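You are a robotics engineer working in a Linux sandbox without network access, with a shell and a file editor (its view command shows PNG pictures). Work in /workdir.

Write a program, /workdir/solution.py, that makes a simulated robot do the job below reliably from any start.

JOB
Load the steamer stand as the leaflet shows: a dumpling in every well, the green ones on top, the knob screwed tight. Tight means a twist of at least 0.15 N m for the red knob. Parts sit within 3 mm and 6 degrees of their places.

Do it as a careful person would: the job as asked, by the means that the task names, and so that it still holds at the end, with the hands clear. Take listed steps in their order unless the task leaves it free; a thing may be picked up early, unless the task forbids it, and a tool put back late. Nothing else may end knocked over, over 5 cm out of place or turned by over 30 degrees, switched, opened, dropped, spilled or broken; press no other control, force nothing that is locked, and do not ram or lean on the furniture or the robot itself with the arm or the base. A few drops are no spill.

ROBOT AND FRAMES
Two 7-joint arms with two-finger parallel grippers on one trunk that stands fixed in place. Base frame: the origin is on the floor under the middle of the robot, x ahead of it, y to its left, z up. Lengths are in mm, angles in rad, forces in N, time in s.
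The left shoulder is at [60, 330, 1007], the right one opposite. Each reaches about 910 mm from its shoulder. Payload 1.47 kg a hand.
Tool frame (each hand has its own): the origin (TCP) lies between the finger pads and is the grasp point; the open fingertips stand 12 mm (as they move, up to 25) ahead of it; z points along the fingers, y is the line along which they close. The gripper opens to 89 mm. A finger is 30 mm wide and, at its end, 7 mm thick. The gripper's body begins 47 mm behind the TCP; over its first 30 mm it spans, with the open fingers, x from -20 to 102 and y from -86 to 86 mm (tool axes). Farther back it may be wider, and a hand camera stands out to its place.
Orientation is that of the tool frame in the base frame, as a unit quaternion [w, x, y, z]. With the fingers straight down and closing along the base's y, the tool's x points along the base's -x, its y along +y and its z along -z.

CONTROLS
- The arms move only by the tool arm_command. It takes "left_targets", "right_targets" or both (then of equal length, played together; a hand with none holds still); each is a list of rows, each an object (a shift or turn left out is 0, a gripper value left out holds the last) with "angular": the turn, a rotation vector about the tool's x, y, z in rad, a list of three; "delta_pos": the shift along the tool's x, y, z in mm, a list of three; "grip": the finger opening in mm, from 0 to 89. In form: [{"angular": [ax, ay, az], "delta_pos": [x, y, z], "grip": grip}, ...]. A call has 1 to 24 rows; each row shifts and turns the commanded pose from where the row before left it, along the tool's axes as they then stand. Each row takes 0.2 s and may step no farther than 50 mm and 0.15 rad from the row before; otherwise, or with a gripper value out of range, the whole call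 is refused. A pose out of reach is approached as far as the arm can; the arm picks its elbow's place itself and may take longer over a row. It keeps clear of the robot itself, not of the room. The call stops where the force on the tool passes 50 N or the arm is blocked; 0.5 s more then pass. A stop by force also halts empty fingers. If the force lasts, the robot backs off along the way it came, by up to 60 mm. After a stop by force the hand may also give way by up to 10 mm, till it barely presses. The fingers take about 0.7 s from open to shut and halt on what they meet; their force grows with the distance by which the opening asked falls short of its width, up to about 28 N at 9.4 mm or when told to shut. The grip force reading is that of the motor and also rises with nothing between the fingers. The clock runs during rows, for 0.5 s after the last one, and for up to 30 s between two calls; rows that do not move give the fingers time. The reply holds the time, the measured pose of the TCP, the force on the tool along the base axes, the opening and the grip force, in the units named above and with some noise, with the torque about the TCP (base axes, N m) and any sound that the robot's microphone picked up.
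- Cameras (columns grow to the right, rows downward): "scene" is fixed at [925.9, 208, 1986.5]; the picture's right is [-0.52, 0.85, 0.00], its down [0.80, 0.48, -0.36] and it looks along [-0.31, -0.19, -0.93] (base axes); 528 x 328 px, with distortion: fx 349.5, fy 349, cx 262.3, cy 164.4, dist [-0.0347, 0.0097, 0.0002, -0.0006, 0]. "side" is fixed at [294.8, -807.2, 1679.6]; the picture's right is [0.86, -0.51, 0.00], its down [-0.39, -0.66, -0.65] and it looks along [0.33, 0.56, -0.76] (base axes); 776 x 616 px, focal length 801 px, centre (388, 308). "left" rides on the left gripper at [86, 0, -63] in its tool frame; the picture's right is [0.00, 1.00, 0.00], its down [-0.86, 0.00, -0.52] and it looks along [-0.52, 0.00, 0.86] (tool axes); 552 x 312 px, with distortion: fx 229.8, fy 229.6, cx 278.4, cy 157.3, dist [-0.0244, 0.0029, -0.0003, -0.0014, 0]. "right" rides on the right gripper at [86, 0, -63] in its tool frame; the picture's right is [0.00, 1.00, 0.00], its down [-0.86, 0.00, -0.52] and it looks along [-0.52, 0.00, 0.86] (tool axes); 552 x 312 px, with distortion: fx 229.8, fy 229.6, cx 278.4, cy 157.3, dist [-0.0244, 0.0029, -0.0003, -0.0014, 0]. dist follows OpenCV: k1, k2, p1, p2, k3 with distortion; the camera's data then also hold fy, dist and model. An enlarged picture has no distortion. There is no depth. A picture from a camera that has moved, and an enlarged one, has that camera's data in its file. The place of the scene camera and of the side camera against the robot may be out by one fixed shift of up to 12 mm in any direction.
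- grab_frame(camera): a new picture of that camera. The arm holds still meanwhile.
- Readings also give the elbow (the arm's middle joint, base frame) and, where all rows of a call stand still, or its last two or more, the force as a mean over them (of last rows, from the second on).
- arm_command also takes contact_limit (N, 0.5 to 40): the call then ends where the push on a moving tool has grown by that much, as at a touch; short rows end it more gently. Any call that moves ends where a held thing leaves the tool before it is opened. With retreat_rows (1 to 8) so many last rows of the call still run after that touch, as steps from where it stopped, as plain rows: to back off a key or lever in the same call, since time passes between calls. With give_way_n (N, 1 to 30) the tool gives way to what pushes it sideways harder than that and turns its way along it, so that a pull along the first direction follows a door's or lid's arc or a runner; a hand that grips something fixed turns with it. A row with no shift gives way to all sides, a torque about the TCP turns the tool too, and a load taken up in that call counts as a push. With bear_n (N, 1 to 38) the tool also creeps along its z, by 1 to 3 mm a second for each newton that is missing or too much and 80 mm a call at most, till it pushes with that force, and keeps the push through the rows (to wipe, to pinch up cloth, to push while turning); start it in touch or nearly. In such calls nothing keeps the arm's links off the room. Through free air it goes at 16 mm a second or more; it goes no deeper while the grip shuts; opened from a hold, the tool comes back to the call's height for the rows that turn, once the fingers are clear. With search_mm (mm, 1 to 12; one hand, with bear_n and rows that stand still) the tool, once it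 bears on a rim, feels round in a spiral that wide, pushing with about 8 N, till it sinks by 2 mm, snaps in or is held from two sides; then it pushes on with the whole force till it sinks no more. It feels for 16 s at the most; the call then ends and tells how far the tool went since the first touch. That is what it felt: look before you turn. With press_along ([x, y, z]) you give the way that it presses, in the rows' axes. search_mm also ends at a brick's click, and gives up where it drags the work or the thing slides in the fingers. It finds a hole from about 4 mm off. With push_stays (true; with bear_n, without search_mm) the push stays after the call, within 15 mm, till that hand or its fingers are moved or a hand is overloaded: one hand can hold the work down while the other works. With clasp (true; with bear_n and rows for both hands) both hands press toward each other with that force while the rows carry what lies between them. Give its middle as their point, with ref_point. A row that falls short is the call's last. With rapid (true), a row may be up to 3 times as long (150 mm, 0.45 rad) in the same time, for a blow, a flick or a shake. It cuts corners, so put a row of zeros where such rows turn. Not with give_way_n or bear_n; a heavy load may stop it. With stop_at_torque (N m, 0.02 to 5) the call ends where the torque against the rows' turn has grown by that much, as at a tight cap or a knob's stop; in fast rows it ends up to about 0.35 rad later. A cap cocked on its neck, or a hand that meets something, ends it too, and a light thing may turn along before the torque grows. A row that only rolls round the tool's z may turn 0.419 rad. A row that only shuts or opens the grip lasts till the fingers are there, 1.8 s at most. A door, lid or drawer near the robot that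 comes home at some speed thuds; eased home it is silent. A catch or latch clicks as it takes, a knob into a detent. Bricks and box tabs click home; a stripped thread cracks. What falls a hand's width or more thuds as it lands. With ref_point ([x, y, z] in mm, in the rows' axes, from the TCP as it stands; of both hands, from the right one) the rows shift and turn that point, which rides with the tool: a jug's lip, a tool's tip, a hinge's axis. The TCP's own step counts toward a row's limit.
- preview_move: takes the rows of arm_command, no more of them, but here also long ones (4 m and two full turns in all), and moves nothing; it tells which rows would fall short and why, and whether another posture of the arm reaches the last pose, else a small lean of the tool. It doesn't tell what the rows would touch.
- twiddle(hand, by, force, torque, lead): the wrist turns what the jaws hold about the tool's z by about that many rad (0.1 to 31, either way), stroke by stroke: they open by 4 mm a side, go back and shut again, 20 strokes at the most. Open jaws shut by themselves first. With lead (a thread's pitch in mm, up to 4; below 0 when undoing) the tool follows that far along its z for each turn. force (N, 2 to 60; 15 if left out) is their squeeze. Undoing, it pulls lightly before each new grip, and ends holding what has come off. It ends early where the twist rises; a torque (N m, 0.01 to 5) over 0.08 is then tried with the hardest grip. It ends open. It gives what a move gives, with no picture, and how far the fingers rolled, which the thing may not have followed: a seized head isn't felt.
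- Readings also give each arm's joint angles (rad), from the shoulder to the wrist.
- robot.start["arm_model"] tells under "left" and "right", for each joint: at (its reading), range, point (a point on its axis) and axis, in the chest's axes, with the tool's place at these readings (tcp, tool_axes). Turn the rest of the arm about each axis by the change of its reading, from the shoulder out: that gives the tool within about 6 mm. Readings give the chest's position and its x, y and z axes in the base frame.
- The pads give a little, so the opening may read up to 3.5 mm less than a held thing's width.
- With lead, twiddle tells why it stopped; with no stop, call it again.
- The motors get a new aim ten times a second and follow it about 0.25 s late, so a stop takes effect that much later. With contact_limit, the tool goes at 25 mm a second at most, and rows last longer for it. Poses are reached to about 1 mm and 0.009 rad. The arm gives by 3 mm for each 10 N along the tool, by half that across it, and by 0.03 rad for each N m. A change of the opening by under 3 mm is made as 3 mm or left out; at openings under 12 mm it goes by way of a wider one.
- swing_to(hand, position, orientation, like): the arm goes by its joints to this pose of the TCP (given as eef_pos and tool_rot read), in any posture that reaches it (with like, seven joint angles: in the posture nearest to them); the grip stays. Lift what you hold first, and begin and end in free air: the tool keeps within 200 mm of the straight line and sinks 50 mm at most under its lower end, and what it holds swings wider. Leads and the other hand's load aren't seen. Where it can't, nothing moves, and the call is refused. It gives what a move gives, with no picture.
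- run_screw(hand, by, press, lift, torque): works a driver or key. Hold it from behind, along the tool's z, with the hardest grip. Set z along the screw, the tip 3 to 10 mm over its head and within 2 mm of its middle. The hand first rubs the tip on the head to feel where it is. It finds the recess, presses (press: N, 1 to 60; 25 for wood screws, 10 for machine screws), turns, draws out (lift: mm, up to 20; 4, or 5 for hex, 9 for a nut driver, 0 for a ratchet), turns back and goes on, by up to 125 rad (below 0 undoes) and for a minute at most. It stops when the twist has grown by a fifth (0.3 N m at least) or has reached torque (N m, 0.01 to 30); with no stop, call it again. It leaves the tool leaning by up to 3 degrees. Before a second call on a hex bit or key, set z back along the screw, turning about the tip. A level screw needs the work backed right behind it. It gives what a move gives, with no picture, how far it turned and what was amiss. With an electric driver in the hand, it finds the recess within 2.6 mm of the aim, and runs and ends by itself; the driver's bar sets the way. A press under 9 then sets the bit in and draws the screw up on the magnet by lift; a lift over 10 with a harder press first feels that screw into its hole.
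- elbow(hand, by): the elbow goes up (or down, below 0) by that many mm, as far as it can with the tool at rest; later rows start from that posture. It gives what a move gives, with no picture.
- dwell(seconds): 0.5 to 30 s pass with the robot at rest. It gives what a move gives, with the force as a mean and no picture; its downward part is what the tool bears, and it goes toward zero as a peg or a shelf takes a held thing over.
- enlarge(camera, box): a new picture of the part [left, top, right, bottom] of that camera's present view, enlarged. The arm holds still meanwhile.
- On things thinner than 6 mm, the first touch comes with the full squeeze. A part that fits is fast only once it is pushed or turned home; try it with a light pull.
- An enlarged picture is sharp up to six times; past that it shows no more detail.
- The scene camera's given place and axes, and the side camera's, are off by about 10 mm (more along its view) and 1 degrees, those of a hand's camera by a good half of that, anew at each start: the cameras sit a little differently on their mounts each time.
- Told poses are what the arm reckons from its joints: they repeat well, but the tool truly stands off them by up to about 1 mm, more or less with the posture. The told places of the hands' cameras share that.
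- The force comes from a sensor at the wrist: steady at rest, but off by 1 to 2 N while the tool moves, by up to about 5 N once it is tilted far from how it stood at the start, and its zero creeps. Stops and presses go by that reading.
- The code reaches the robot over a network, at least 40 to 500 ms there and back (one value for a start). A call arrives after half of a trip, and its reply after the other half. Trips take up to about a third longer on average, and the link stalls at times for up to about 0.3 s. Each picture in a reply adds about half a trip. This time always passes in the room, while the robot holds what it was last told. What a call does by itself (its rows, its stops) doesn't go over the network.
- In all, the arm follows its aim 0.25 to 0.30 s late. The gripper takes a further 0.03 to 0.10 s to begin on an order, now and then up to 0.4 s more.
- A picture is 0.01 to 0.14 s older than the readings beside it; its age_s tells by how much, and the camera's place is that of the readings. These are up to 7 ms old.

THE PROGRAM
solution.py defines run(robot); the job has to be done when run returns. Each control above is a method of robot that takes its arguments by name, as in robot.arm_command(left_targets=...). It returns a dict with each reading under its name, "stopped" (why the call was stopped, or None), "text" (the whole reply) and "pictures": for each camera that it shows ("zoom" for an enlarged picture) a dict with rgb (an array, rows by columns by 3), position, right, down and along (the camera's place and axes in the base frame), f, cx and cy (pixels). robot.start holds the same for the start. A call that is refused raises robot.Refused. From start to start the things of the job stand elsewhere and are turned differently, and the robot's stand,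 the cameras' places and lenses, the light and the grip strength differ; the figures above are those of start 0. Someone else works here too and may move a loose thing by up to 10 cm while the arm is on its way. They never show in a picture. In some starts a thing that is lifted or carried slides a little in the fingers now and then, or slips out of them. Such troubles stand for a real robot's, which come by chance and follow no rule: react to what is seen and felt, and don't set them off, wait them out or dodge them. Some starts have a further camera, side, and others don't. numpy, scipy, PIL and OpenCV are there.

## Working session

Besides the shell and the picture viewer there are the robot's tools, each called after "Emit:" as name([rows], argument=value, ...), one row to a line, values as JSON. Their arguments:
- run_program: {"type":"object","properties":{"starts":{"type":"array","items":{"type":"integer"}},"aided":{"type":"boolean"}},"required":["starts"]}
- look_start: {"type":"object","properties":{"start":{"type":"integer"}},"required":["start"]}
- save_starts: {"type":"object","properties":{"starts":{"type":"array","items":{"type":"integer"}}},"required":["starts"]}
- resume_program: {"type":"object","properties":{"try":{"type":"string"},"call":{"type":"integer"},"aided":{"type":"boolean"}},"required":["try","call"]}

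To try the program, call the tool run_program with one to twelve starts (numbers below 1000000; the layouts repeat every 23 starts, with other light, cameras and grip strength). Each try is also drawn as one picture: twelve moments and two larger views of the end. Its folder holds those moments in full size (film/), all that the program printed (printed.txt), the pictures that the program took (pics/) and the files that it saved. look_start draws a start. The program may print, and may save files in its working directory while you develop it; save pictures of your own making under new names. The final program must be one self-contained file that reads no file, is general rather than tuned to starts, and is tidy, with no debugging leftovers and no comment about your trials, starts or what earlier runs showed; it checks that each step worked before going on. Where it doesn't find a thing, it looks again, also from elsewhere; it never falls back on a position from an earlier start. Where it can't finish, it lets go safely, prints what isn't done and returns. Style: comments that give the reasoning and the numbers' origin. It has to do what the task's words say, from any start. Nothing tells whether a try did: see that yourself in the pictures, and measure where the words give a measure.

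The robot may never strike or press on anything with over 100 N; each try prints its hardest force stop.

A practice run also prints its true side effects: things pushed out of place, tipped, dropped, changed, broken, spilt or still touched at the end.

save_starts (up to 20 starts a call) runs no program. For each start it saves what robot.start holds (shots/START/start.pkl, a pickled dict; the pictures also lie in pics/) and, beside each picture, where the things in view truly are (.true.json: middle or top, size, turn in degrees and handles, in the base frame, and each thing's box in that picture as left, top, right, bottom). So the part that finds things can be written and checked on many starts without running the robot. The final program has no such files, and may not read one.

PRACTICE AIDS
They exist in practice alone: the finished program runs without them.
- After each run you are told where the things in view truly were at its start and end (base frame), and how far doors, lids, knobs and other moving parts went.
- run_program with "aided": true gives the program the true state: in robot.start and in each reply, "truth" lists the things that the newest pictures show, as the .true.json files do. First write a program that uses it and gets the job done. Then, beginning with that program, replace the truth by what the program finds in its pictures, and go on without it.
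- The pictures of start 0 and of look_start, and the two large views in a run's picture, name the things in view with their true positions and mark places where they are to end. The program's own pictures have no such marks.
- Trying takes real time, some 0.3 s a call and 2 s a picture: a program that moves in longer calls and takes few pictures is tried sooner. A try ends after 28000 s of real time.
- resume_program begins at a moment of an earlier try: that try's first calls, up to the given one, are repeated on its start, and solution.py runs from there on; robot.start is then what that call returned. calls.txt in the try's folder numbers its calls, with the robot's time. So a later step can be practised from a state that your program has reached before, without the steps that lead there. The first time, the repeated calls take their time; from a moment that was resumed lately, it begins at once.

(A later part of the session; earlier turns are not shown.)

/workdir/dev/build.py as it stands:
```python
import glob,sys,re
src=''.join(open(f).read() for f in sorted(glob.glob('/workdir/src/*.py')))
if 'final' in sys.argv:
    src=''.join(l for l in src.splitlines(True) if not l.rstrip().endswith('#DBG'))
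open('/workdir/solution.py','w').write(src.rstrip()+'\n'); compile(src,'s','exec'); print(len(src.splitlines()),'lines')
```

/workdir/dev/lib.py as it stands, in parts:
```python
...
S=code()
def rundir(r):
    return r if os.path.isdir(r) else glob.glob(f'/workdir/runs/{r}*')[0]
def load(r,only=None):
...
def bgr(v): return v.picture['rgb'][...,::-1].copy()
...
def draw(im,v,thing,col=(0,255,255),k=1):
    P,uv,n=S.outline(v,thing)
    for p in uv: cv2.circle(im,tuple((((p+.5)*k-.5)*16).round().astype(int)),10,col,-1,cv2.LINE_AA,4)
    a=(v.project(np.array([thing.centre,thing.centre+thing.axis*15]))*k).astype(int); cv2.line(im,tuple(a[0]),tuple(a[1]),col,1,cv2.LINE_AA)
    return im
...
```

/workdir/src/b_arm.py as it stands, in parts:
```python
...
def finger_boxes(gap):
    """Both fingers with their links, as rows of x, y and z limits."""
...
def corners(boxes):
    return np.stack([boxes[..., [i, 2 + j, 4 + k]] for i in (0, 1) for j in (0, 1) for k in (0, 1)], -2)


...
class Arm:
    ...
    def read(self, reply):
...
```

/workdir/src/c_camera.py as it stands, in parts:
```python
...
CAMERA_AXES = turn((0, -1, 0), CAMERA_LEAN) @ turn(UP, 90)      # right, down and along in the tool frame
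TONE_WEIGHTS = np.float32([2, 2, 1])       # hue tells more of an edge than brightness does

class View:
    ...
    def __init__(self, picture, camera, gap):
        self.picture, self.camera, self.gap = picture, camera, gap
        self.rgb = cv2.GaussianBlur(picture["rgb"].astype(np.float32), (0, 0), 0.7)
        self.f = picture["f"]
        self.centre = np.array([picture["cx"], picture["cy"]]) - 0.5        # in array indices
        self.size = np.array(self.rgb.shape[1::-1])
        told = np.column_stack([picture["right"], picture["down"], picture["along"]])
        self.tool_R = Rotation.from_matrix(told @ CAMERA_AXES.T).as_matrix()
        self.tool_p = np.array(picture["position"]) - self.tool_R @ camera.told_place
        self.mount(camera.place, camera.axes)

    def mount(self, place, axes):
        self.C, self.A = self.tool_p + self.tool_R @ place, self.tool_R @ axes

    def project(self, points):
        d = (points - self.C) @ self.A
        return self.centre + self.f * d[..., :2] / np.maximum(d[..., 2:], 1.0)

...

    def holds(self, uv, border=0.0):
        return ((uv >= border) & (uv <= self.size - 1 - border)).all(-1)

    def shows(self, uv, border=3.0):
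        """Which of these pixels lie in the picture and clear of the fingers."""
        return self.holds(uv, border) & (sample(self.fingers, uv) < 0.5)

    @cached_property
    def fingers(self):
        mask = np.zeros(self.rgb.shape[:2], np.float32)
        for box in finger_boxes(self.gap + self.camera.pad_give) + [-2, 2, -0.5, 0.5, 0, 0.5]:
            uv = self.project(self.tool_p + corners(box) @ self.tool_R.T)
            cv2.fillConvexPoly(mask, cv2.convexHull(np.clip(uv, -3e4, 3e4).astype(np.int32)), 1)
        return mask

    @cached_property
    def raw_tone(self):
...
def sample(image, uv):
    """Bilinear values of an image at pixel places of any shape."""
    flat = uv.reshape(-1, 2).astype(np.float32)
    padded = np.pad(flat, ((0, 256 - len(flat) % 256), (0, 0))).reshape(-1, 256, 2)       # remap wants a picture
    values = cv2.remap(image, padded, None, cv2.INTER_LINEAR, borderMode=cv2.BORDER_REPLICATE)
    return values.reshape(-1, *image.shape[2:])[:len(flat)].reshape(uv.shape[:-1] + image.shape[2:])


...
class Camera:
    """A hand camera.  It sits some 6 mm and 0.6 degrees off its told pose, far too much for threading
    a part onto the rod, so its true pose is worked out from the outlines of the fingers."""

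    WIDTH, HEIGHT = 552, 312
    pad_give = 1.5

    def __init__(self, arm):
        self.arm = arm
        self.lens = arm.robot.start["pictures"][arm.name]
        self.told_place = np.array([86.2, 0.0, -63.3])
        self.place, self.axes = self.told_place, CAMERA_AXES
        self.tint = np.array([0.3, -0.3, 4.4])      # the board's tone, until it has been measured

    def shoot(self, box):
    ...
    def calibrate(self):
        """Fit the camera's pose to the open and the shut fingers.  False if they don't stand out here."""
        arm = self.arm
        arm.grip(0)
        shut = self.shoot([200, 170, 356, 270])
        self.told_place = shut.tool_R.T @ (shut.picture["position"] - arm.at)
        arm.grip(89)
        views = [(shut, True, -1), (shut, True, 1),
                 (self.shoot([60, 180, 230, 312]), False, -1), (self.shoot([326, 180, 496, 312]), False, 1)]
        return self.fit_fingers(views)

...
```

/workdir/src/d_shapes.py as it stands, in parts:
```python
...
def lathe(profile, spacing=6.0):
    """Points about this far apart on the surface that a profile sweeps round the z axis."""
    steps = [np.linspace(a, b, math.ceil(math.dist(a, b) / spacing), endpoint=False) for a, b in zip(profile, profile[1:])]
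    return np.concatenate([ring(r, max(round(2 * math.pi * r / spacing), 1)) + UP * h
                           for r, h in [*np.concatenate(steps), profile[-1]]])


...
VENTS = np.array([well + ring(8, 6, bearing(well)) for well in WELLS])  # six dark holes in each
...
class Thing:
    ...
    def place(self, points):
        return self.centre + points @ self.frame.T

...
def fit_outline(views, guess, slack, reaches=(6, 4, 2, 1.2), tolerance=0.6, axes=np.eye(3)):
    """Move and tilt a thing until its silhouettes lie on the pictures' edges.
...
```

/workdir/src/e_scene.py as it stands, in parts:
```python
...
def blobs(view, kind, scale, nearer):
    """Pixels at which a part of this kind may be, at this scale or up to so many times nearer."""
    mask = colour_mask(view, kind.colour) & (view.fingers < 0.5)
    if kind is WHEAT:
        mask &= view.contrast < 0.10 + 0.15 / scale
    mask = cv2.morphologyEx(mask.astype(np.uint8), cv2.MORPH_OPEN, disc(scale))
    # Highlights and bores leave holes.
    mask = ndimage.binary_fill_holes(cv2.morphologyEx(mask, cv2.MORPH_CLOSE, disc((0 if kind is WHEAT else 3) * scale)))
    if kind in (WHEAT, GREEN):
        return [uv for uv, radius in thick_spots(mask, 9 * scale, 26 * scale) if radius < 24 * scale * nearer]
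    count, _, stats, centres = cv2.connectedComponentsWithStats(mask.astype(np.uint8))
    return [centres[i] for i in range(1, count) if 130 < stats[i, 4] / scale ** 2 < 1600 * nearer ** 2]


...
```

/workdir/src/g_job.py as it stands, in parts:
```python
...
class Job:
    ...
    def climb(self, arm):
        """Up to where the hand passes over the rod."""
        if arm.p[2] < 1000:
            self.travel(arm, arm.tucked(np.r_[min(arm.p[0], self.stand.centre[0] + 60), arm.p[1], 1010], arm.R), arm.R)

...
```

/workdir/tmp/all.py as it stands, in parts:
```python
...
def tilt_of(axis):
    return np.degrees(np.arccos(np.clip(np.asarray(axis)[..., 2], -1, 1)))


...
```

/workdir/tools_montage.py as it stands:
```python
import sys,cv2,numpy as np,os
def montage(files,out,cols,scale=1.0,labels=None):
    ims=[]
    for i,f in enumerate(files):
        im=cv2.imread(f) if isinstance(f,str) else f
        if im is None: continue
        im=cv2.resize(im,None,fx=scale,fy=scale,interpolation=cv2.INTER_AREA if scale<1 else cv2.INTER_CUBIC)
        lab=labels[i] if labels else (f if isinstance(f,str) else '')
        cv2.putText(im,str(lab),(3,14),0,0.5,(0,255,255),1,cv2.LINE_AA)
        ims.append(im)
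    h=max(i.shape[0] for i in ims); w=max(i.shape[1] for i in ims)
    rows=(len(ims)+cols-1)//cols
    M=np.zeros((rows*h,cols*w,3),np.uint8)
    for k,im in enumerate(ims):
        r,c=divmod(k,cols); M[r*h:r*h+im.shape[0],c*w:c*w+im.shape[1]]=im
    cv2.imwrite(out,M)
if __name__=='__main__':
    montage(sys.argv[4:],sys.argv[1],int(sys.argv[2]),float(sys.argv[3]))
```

Emit:
run_program(starts=[0], aided=true)

```text
start 0: the program ran to its end; ended at 16 s after 10 calls; force stops 0; side effects: none; picture: runs/017_start0/film.png
truly, at the start (base frame, mm): steamer stand middle [578.0, 40.0, 853.0], turned -90.0 degrees; short spacer middle [521.0, -64.0, 780.0], turned 129.0 degrees; steamer plate middle [631.0, 582.0, 777.0], turned -67.0 degrees; wheat dumpling middle [630.0, -151.0, 783.0], turned 73.0 degrees; wheat dumpling middle [559.0, -291.0, 783.0], turned 71.0 degrees; wheat dumpling middle [487.0, -151.0, 783.0], turned 104.0 degrees; wheat dumpling middle [655.0, -218.0, 783.0], turned 77.0 degrees; long spacer middle [444.0, -7.0, 788.0], turned 24.0 degrees; steamer plate middle [516.0, 352.0, 777.0], turned -70.0 degrees; wheat dumpling middle [557.0, -358.0, 783.0], turned 71.0 degrees; wheat dumpling middle [622.0, -377.0, 783.0], turned 96.0 degrees; wheat dumpling middle [663.0, -315.0, 783.0], turned -125.0 degrees; wheat dumpling middle [559.0, -146.0, 783.0], turned -101.0 degrees; long spacer middle [603.0, -70.0, 788.0], turned -90.0 degrees; steamer plate middle [600.0, 204.0, 777.0], turned -50.0 degrees; spinach dumpling middle [693.0, -405.0, 779.0], turned 142.0 degrees
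truly, at the end (base frame, mm): steamer stand middle [578.0, 40.0, 853.0], turned -90.0 degrees; short spacer middle [521.0, -64.0, 780.0], turned 129.0 degrees; steamer plate middle [631.0, 582.0, 777.0], turned -67.0 degrees; wheat dumpling middle [630.0, -151.0, 783.0], turned 73.0 degrees; wheat dumpling middle [559.0, -291.0, 783.0], turned 71.0 degrees; wheat dumpling middle [487.0, -151.0, 783.0], turned 104.0 degrees; wheat dumpling middle [655.0, -218.0, 783.0], turned 77.0 degrees; long spacer middle [444.0, -7.0, 788.0], turned 24.0 degrees; steamer plate middle [516.0, 352.0, 777.0], turned -70.0 degrees; wheat dumpling middle [557.0, -358.0, 783.0], turned 71.0 degrees; wheat dumpling middle [622.0, -377.0, 783.0], turned 96.0 degrees; wheat dumpling middle [663.0, -315.0, 783.0], turned -125.0 degrees; wheat dumpling middle [559.0, -146.0, 783.0], turned -101.0 degrees; long spacer middle [603.0, -70.0, 788.0], turned -90.0 degrees; steamer plate middle [600.0, 204.0, 777.0], turned -50.0 degrees; spinach dumpling middle [693.0, -405.0, 779.0], turned 142.0 degrees
calib left [ 3.9   1.21 -9.9 ] [0.61 0.13 0.63] 151 156 [ 86.37  -0.71 -63.15]
Traceback (most recent call last):
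  File "solution.py", line 1609, in run
    Job(robot).work()
    ~~~~~~~~~~~~~~~^^
  File "solution.py", line 1584, in work
    self.survey(self.get_bearings())
                ~~~~~~~~~~~~~~~~~^^
  File "solution.py", line 1202, in get_bearings
    self.park(arm)
    ~~~~~~~~~^^^^^
  File "solution.py", line 1161, in park
    self.climb(arm)
    ~~~~~~~~~~^^^^^
  File "solution.py", line 1170, in climb
    self.travel(arm, arm.tucked(np.r_[min(arm.p[0], self.stand.centre[0] + 60), arm.p[1], 1010], arm.R), arm.R)
                                                    ^^^^^^^^^^^^^^^^^
AttributeError: 'NoneType' object has no attribute 'centre'
real 13
```

```bash
cd /workdir && wc -l src/* && sed -i 's/if arm.p\[2\] < 1000:/if arm.p[2] < ROD_TOP + 45:/' src/g_job.py && python3 dev/build.py
```

```text
   91 src/a_basics.py
  171 src/b_arm.py
  191 src/c_camera.py
  235 src/d_shapes.py
  218 src/e_scene.py
  201 src/f_plan.py
  505 src/g_job.py
 1612 total
1612 lines
```

Emit:
run_program(starts=[0], aided=true)

```text
start 0: the program ran to its end; ended at 198 s after 145 calls; force stops 0; side effects: st ball7 is still touched; picture: runs/018_start0/film.png
truly, at the start (base frame, mm): steamer stand middle [578.0, 40.0, 853.0], turned -90.0 degrees; short spacer middle [521.0, -64.0, 780.0], turned 129.0 degrees; steamer plate middle [631.0, 582.0, 777.0], turned -67.0 degrees; wheat dumpling middle [630.0, -151.0, 783.0], turned 73.0 degrees; wheat dumpling middle [559.0, -291.0, 783.0], turned 71.0 degrees; wheat dumpling middle [487.0, -151.0, 783.0], turned 104.0 degrees; wheat dumpling middle [655.0, -218.0, 783.0], turned 77.0 degrees; long spacer middle [444.0, -7.0, 788.0], turned 24.0 degrees; steamer plate middle [516.0, 352.0, 777.0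], turned -70.0 degrees; wheat dumpling middle [557.0, -358.0, 783.0], turned 71.0 degrees; wheat dumpling middle [622.0, -377.0, 783.0], turned 96.0 degrees; wheat dumpling middle [663.0, -315.0, 783.0], turned -125.0 degrees; wheat dumpling middle [559.0, -146.0, 783.0], turned -101.0 degrees; long spacer middle [603.0, -70.0, 788.0], turned -90.0 degrees; steamer plate middle [600.0, 204.0, 777.0], turned -50.0 degrees; spinach dumpling middle [693.0, -405.0, 779.0], turned 142.0 degrees
truly, at the end (base frame, mm): steamer stand middle [577.0, 38.0, 853.0], turned -90.0 degrees; short spacer middle [576.0, 38.0, 792.0], turned 142.0 degrees; steamer plate middle [631.0, 582.0, 777.0], turned -67.0 degrees; wheat dumpling middle [630.0, -151.0, 783.0], turned 73.0 degrees; wheat dumpling middle [559.0, -291.0, 783.0], turned 71.0 degrees; wheat dumpling middle [487.0, -151.0, 783.0], turned 104.0 degrees; wheat dumpling middle [655.0, -218.0, 783.0], turned 77.0 degrees; long spacer middle [444.0, -7.0, 788.0], turned 24.0 degrees; steamer plate middle [516.0, 352.0, 777.0], turned -70.0 degrees; wheat dumpling middle [557.0, -358.0, 783.0], turned 71.0 degrees; wheat dumpling middle [622.0, -377.0, 783.0], turned 96.0 degrees; wheat dumpling middle [663.0, -315.0, 783.0], turned -125.0 degrees; wheat dumpling middle [605.0, 68.0, 891.0], turned -131.0 degrees; long spacer middle [603.0, -70.0, 788.0], turned -90.0 degrees; steamer plate middle [576.0, 38.0, 811.0], turned -90.0 degrees; spinach dumpling middle [693.0, -405.0, 779.0], turned 142.0 degrees
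52 -0.03] 0.99 <[ -0.15   0.71 -78.03] 0 -90.0>
  rod [ 0.22 -0.74  0.  ] 0.76 [577.07  38.97 923.  ]
  held [ -0.39 -69.04  28.99] moved [-0.4   3.83  7.08] turn [-5.91  0.   -0.1 ] 24 6.1 <[ 0.3   0.75 -1.09] 7 -90.0>
  held [ -0.33 -68.95  28.36] moved [ 0.06  0.09 -0.63] turn [ 0.31 -0.23  0.03] 24 6.1 <[-0.16 -0.05 -0.09] 0 -90.0>
  enter [0. 0.] True [ -0.08  -1.09 -11.24] [-0.6  1.4 -1. ]
  down [-1.38 -0.59  0.46] [ 0.5  0.3 -1.1]
  seated [-1.12 -0.48 -0.53] 18 tilt 0.3 yaw 45.2 <[-0.05  0.49 -0.03] 0 -90.0>
3 wheat dumpling left [ 560. -147.  783.] tilt 0 pitch -10 [-5.   0.  24.5] final mark -1.4 clock 168.3 plan 7.0
  hover [-0.06  0.27 -0.02] 0.85 <[ 0.54 -0.27  0.48] 0 -101.0>
  grip 34.4 3.0 err [-1.66 -0.87 -0.63]
  held [-5.68 -0.01 20.47] moved [-0.32 -0.01  1.29] turn [-0.25  1.13 -0.04] 0.39 34.4 <[ 0.33  0.01 -1.55] 1 -131.0>
Step 3: the wheat dumpling is not in the fingers as it should be.
  held [-5.73 -0.01 20.64] moved [-0.37 -0.01  1.46] turn [-0.05  1.1  -0.01] 0.36 34.4 <[ 0.45  0.02 -1.63] 1 -131.0>
Step 3: the wheat dumpling is not in the fingers as it should be.
  held [-5.75  0.01 20.53] moved [-0.4   0.01  1.35] turn [-0.23  0.84 -0.04] 0.37 33.9 <[ 0.47  0.06 -1.52] 1 -131.0>
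Step 3: the wheat dumpling is not in the fingers as it should be.
  held [-5.67 -0.01 20.52] moved [-0.31 -0.01  1.34] turn [0.06 1.04 0.01] 0.35 33.9 <[ 0.42 -0.01 -1.5 ] 1 -131.0>
Step 3: the wheat dumpling is not in the fingers as it should be.
  held [-5.74 -0.01 20.62] moved [-0.38 -0.01  1.44] turn [0.02 1.16 0.  ] 0.37 33.9 <[ 0.46  0.03 -1.61] 1 -131.0>
Step 3: the wheat dumpling is not in the fingers as it should be.
  held [-5.97  0.01 20.73] moved [-0.61  0.01  1.55] turn [-0.2   1.05 -0.03] 0.37 33.9 <[ 0.59  0.19 -1.76] 1 -131.0>
Step 3: the wheat dumpling is not in the fingers as it should be.
  held [-5.87  0.01 20.69] moved [-0.51  0.01  1.51] turn [-0.1   0.88 -0.02] 0.39 33.9 <[ 0.53  0.12 -1.7 ] 1 -131.0>
Step 3: the wheat dumpling is not in the fingers as it should be.
  held [-5.85 -0.   20.76] moved [-0.49 -0.    1.58] turn [-0.06  1.02 -0.01] 0.35 33.9 <[ 0.51  0.09 -1.77] 1 -131.0>
Step 3: the wheat dumpling is not in the fingers as it should be.
Traceback (most recent call last):
  File "solution.py", line 1609, in run
    Job(robot).work()
    ~~~~~~~~~~~~~~~^^
  File "solution.py", line 1595, in work
    raise Trouble(f"the {kind.name} could not be put on")
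<run_path>.Trouble: the wheat dumpling could not be put on
real 308
```

```bash
cd /workdir && head -30 runs/018_start0/printed.txt && cat > dev/fits.py <<'E'
"usage: fits.py run what [from] [count] : draws logged fits"
from lib import *
r=sys.argv[1]; what=sys.argv[2].split(','); a=int(sys.argv[3]) if len(sys.argv)>3 else 0; n=int(sys.argv[4]) if len(sys.argv)>4 else 12
K={k.name:k for k in (*S.SMALL,S.PLATE,S.FOOT,S.ROD)}
L=pickle.load(open(rundir(r)+'/log.pkl','rb')); F=[e for e in L if e[0]=='fit' and (e[1] in what or 'all' in what)][a:][:n]
V,_=load(r,{i for e in F for i in e[2]}); ims=[]; lab=[]
for e in F:
    t=S.Thing(K[e[3]['kind']],e[3]['centre'],e[3]['frame'])
    for i in e[2]:
        v=V[i]; im=draw(bgr(v),v,t)
        if t.kind is S.PLATE:
            for p in v.project(t.place(S.VENTS.reshape(-1,3))): cv2.circle(im,tuple((p*16).round().astype(int)),16,(0,0,255),-1,cv2.LINE_AA,4)
        k=400/max(im.shape[:2]); im=cv2.resize(im,None,fx=k,fy=k,interpolation=cv2.INTER_AREA); im=np.pad(im,((0,400-im.shape[0]),(0,400-im.shape[1]),(0,0)))
        ims.append(im); lab.append(f"{i} {e[1]} {e[3]['match']:.2f}")
montage(ims,'tmp/m1.png',4,1,lab)
E
python3 dev/fits.py 018 all 0 16
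```

```text
calib left [ 3.8   0.78 -9.83] [0.61 0.12 0.63] 150 156 [ 86.49  -0.3  -63.21]
calib right [-4.64 -2.23  1.03] [0.6  0.12 0.68] 149 156 [ 85.93   0.09 -63.3 ]
survey [577.75  39.92 775.  ] [('wheat dumpling', [0.97, 0.97, 0.97, 0.95, 0.94, 0.94, 0.92, 0.91]), ('green dumpling', [0.94, 0.91, 0.89, 0.75]), ('short spacer', [0.96, 0.95]), ('long spacer', [0.94, 0.92]), ('knob', [0.96]), ('plate', [66.0, 66.0, 100.0])]
1 short spacer left [521. -64. 780.] tilt 0 pitch 40 [ 5.  0. 25.] final mark -2.1 clock 53.1 plan 6.9
  hover [-0.46 -0.13 -0.07] 0.98 <[-0.37 -0.23 -0.07] 0 129.0>
  grip 20.0 28.3 err [-0.47  0.39 -0.7 ]
  rim [0.2  0.53 0.  ] 0.92 <[ -0.05   0.45 -78.  ] 0 -90.0>
  rod [-0.34 -1.25 -0.02] 0.91 [577.61  39.19 922.98]
  held [ 3.79 -0.05 24.88] moved [-0.03 -0.05  1.14] turn [ 0.03  0.69 -0.02] 0.87 20.0 <[ 0.12 -0.05 -0.62] 0 144.0>
  enter [0. 0.] True [ -0.03   0.12 -10.76] [ 1.8 -0.6  0.3]
  down [-0.83 -0.38  0.34] [-0.2 -2.4 -0.4]
  seated [-0.48  0.34 -0.79] 0.89 tilt 0.0 yaw 45.0 <[ 0.13  0.53 -0.79] 0 142.0>
2 plate left [599. 204. 777.] tilt 1 pitch 0 [  0.  -72.   24.6] final mark -0.1 clock 132.2 plan 0.1
  hover [ 0.22  0.02 -0.22] 24 <[-0.42  0.12 -0.08] 0 -50.0>
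  grip 6.4 27.9 err [-0.77 -0.81 -0.03]
  rim [-0.76  0.52 -0.03] 0.99 <[ -0.15   0.71 -78.03] 0 -90.0>
  rod [ 0.22 -0.74  0.  ] 0.76 [577.07  38.97 923.  ]
  held [ -0.39 -69.04  28.99] moved [-0.4   3.83  7.08] turn [-5.91  0.   -0.1 ] 24 6.1 <[ 0.3   0.75 -1.09] 7 -90.0>
  held [ -0.33 -68.95  28.36] moved [ 0.06  0.09 -0.63] turn [ 0.31 -0.23  0.03] 24 6.1 <[-0.16 -0.05 -0.09] 0 -90.0>
  enter [0. 0.] True [ -0.08  -1.09 -11.24] [-0.6  1.4 -1. ]
  down [-1.38 -0.59  0.46] [ 0.5  0.3 -1.1]
  seated [-1.12 -0.48 -0.53] 18 tilt 0.3 yaw 45.2 <[-0.05  0.49 -0.03] 0 -90.0>
3 wheat dumpling left [ 560. -147.  783.] tilt 0 pitch -10 [-5.   0.  24.5] final mark -1.4 clock 168.3 plan 7.0
  hover [-0.06  0.27 -0.02] 0.85 <[ 0.54 -0.27  0.48] 0 -101.0>
  grip 34.4 3.0 err [-1.66 -0.87 -0.63]
  held [-5.68 -0.01 20.47] moved [-0.32 -0.01  1.29] turn [-0.25  1.13 -0.04] 0.39 34.4 <[ 0.33  0.01 -1.55] 1 -131.0>
Step 3: the wheat dumpling is not in the fingers as it should be.
  held [-5.73 -0.01 20.64] moved [-0.37 -0.01  1.46] turn [-0.05  1.1  -0.01] 0.36 34.4 <[ 0.45  0.02 -1.63] 1 -131.0>
Step 3: the wheat dumpling is not in the fingers as it should be.
  held [-5.75  0.01 20.53] moved [-0.4   0.01  1.35] turn [-0.23  0.84 -0.04] 0.37 33.9 <[ 0.47  0.06 -1.52] 1 -131.0>
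```

View /workdir/tmp/m1.png

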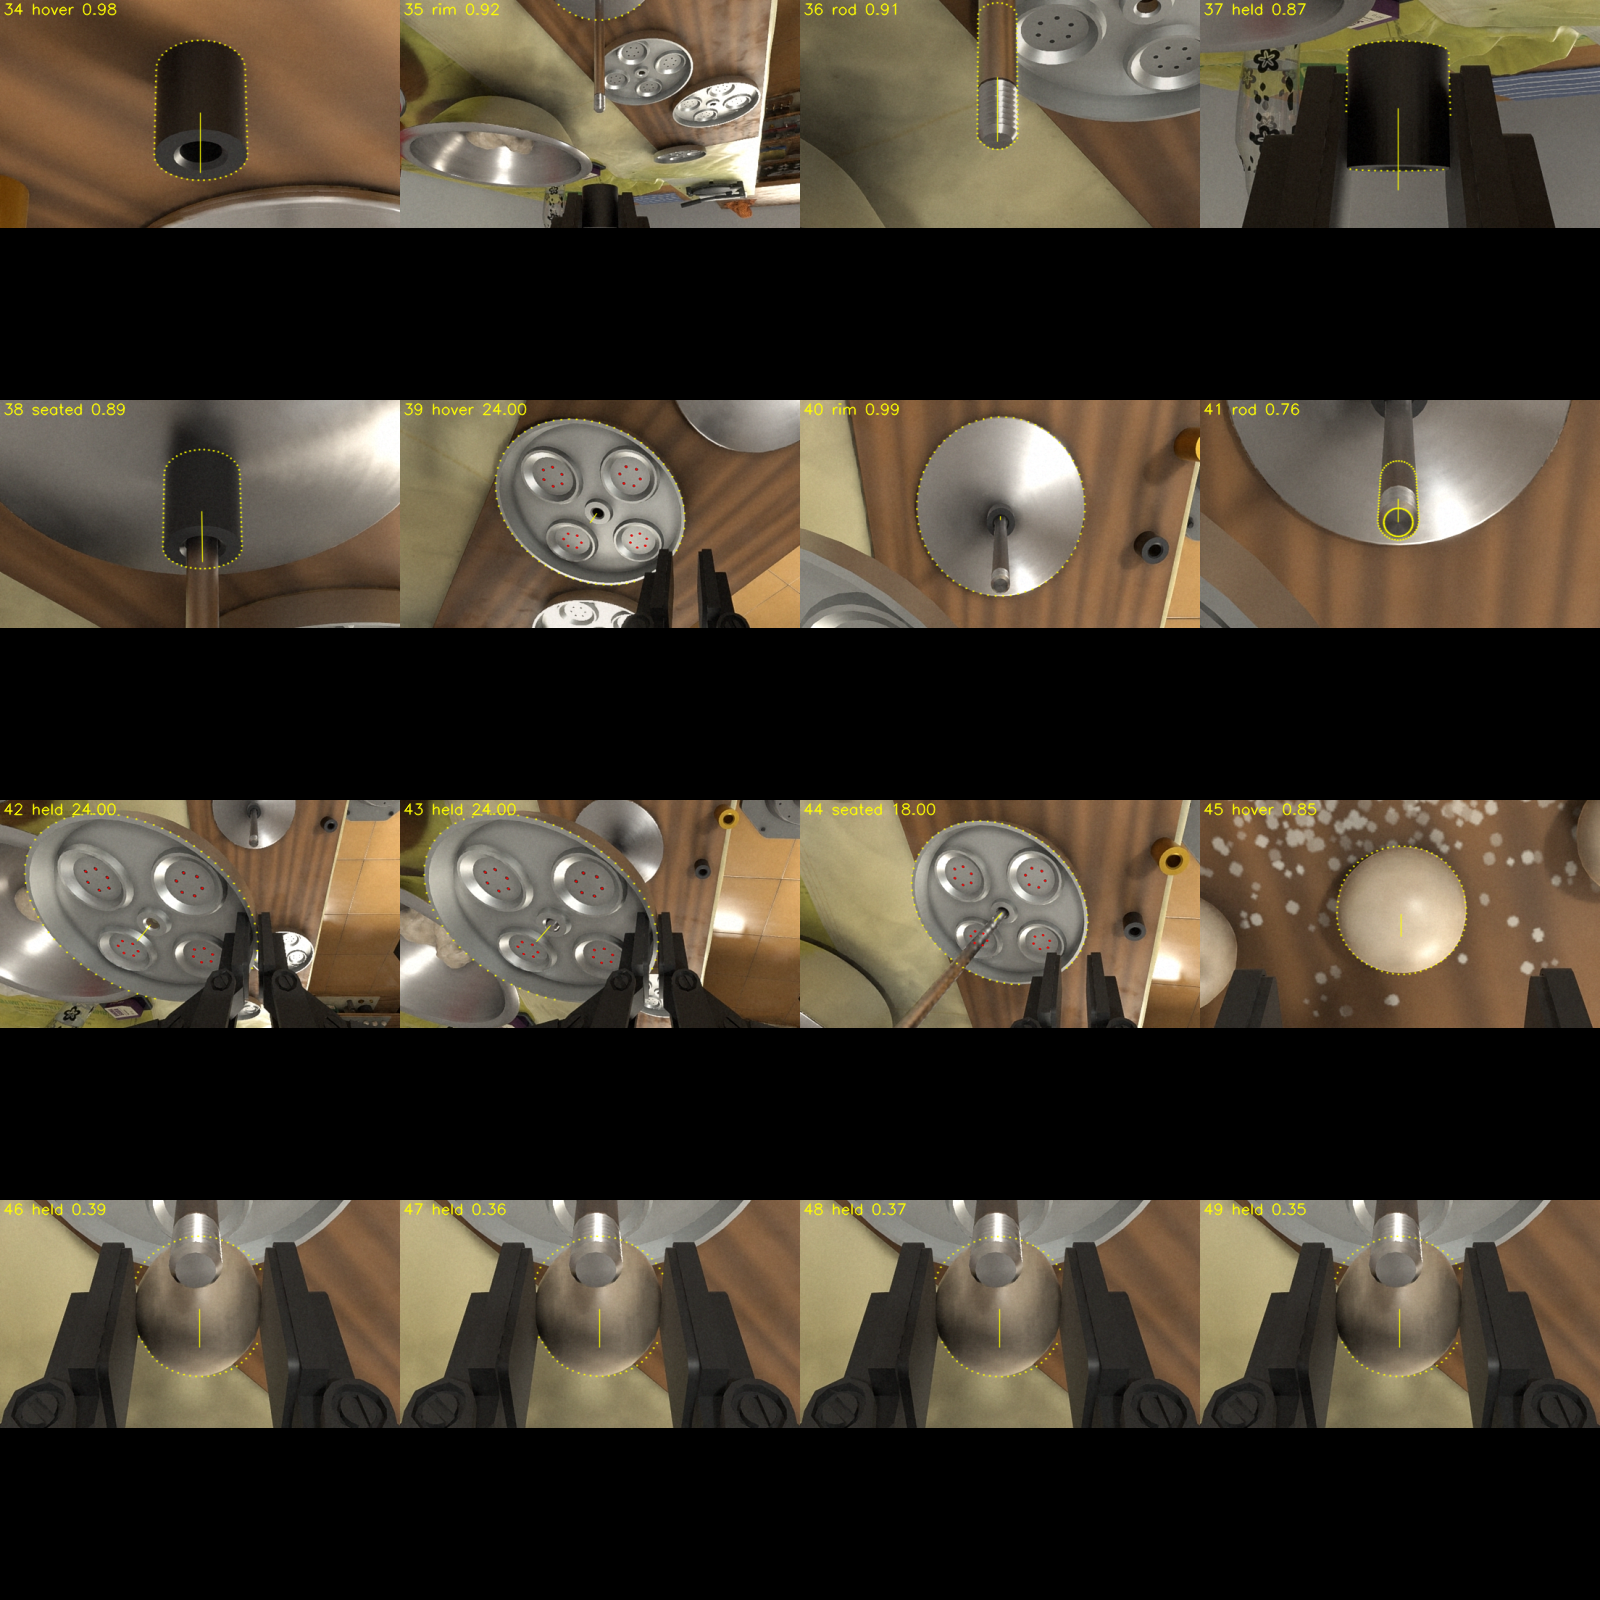

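```bash
cd /workdir && python3 - <<'E'
p='src/c_camera.py'; s=open(p).read()
old=s[s.index('    def shows(self, uv'):s.index('    @cached_property\n    def raw_tone')]
new='''    def shows(self, uv, border=3.0):
        """Which of these pixels lie in the picture and are not known to be covered."""
        return self.holds(uv, border) & (sample(self.covered, uv) < 0.5)

    def cover(self, points):
        """Leave out what lies behind a convex body."""
        if len(points):
            cv2.fillConvexPoly(self.covered, cv2.convexHull(np.clip(self.project(points), -3e4, 3e4).astype(np.int32)), 1)

'''
s=s.replace(old,new)
s=s.replace('''        self.mount(camera.place, camera.axes)

    def mount(self, place, axes):
        self.C, self.A = self.tool_p + self.tool_R @ place, self.tool_R @ axes
''','''        self.C, self.A = tool_p + tool_R @ camera.place, tool_R @ camera.axes
        self.covered = np.zeros(self.rgb.shape[:2], np.float32)
        for box in finger_boxes(gap + PAD_GIVE) + [-2, 2, -0.5, 0.5, 0, 0.5]:
            self.cover(tool_p + corners(box) @ tool_R.T)
''')
s=s.replace('''        self.tool_R = Rotation.from_matrix(told @ CAMERA_AXES.T).as_matrix()
        self.tool_p = np.array(picture["position"]) - self.tool_R @ camera.told_place
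''','''        tool_R = Rotation.from_matrix(told @ CAMERA_AXES.T).as_matrix()
        tool_p = np.array(picture["position"]) - tool_R @ camera.told_place
''')
s=s.replace('self.picture, self.camera, self.gap = picture, camera, gap','self.picture, self.camera = picture, camera')
s=s.replace('''    pad_give = 1.5
''','')
s=s.replace('''TONE_WEIGHTS =''','''PAD_GIVE = 1.5         # the fingers stand about this much farther apart than the gap reads
TONE_WEIGHTS =''')
s=s.replace('''self.told_place = shut.tool_R.T @ (shut.picture["position"] - arm.at)''','''self.told_place = arm.at_R.T @ (shut.picture["position"] - arm.at)''')
open(p,'w').write(s)
p='src/e_scene.py'; s=open(p).read()
s=s.replace('view.fingers','view.covered'); open(p,'w').write(s)
E
grep -n "tool_R\|tool_p\|\.fingers" src/*.py; cat > dev/h1.py <<'E'
from lib import *
L=pickle.load(open('runs/018_start0/log.pkl','rb')); F=[e for e in L if e[0]=='fit' and e[1]=='held'][3:5]
V,_=load('018',{46,47}); ims=[]
for e in F[:1]:
    v=V[e[2][0]]; t=S.Thing(S.WHEAT,e[3]['centre']+[0,0,1.3],np.eye(3)); y=v.A[:,0]
    rod=S.lathe([(4.6,880),(4.6,939)])+[576.3,38,0]; v.cover(rod)
    for k in (1,.96,.92,.88):
        g=S.replace(t,frame=(np.eye(3)-(1-k)*np.outer(y,y))@t.frame)
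        f=S.fit_outline([v],g,(3,3,3,6)); print(k,f.centre,f.match,S.tilt_of(f.axis))
        ims.append(draw(cv2.resize(np.clip(bgr(v)*1.6,0,255).astype(np.uint8),None,fx=1.5,fy=1.5),v,f,k=1.5))
montage(ims,'tmp/m1.png',2,1)
print([t for t in [e for e in L if e[0]=='truth'][-1][1] if 'dump' in t['name']])
E
python3 dev/h1.py
```

```text
src/c_camera.py:20:        tool_R = Rotation.from_matrix(told @ CAMERA_AXES.T).as_matrix()
src/c_camera.py:21:        tool_p = np.array(picture["position"]) - tool_R @ camera.told_place
src/c_camera.py:22:        self.C, self.A = tool_p + tool_R @ camera.place, tool_R @ camera.axes
src/c_camera.py:25:            self.cover(tool_p + corners(box) @ tool_R.T)
1 [605.92  66.73 889.47] 0.566694599641802 0.47355656599294443
0.96 [605.69  67.11 889.48] 0.6542647413982913 0.5419683761305906
0.92 [605.61  67.43 889.61] 0.7372039013696488 0.7213732427975084
0.88 [605.22  67.58 889.85] 0.7301695985232313 0.4886795459765447
[{'name': 'wheat dumpling', 'centre': [630.0, -151.0, 783.0], 'size': [38.0, 38.0, 29.0], 'yaw': 73.0, 'tilt': 0, 'foot_top_z': [769.0, 798.0]}, {'name': 'wheat dumpling', 'centre': [559.0, -291.0, 783.0], 'size': [38.0, 38.0, 29.0], 'yaw': 71.0, 'tilt': 0, 'foot_top_z': [769.0, 798.0]}, {'name': 'wheat dumpling', 'centre': [487.0, -151.0, 783.0], 'size': [38.0, 38.0, 29.0], 'yaw': 104.0, 'tilt': 0, 'foot_top_z': [769.0, 798.0]}, {'name': 'wheat dumpling', 'centre': [655.0, -218.0, 783.0], 'size': [38.0, 38.0, 29.0], 'yaw': 77.0, 'tilt': 0, 'foot_top_z': [769.0, 798.0]}, {'name': 'wheat dumpling', 'centre': [557.0, -358.0, 783.0], 'size': [38.0, 38.0, 29.0], 'yaw': 71.0, 'tilt': 0, 'foot_top_z': [769.0, 798.0]}, {'name': 'wheat dumpling', 'centre': [622.0, -377.0, 783.0], 'size': [38.0, 38.0, 29.0], 'yaw': 96.0, 'tilt': 0, 'foot_top_z':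 [769.0, 798.0]}, {'name': 'wheat dumpling', 'centre': [663.0, -315.0, 783.0], 'size': [38.0, 38.0, 29.0], 'yaw': -125.0, 'tilt': 0, 'foot_top_z': [769.0, 798.0]}, {'name': 'wheat dumpling', 'centre': [605.0, 68.0, 891.0], 'size': [38.0, 38.0, 29.0], 'yaw': -131.0, 'tilt': 1, 'foot_top_z': [876.0, 905.0]}, {'name': 'spinach dumpling', 'centre': [693.0, -405.0, 779.0], 'size': [38.0, 38.0, 29.0], 'yaw': 142.0, 'tilt': 29, 'foot_top_z': [753.0, 804.0]}]
```

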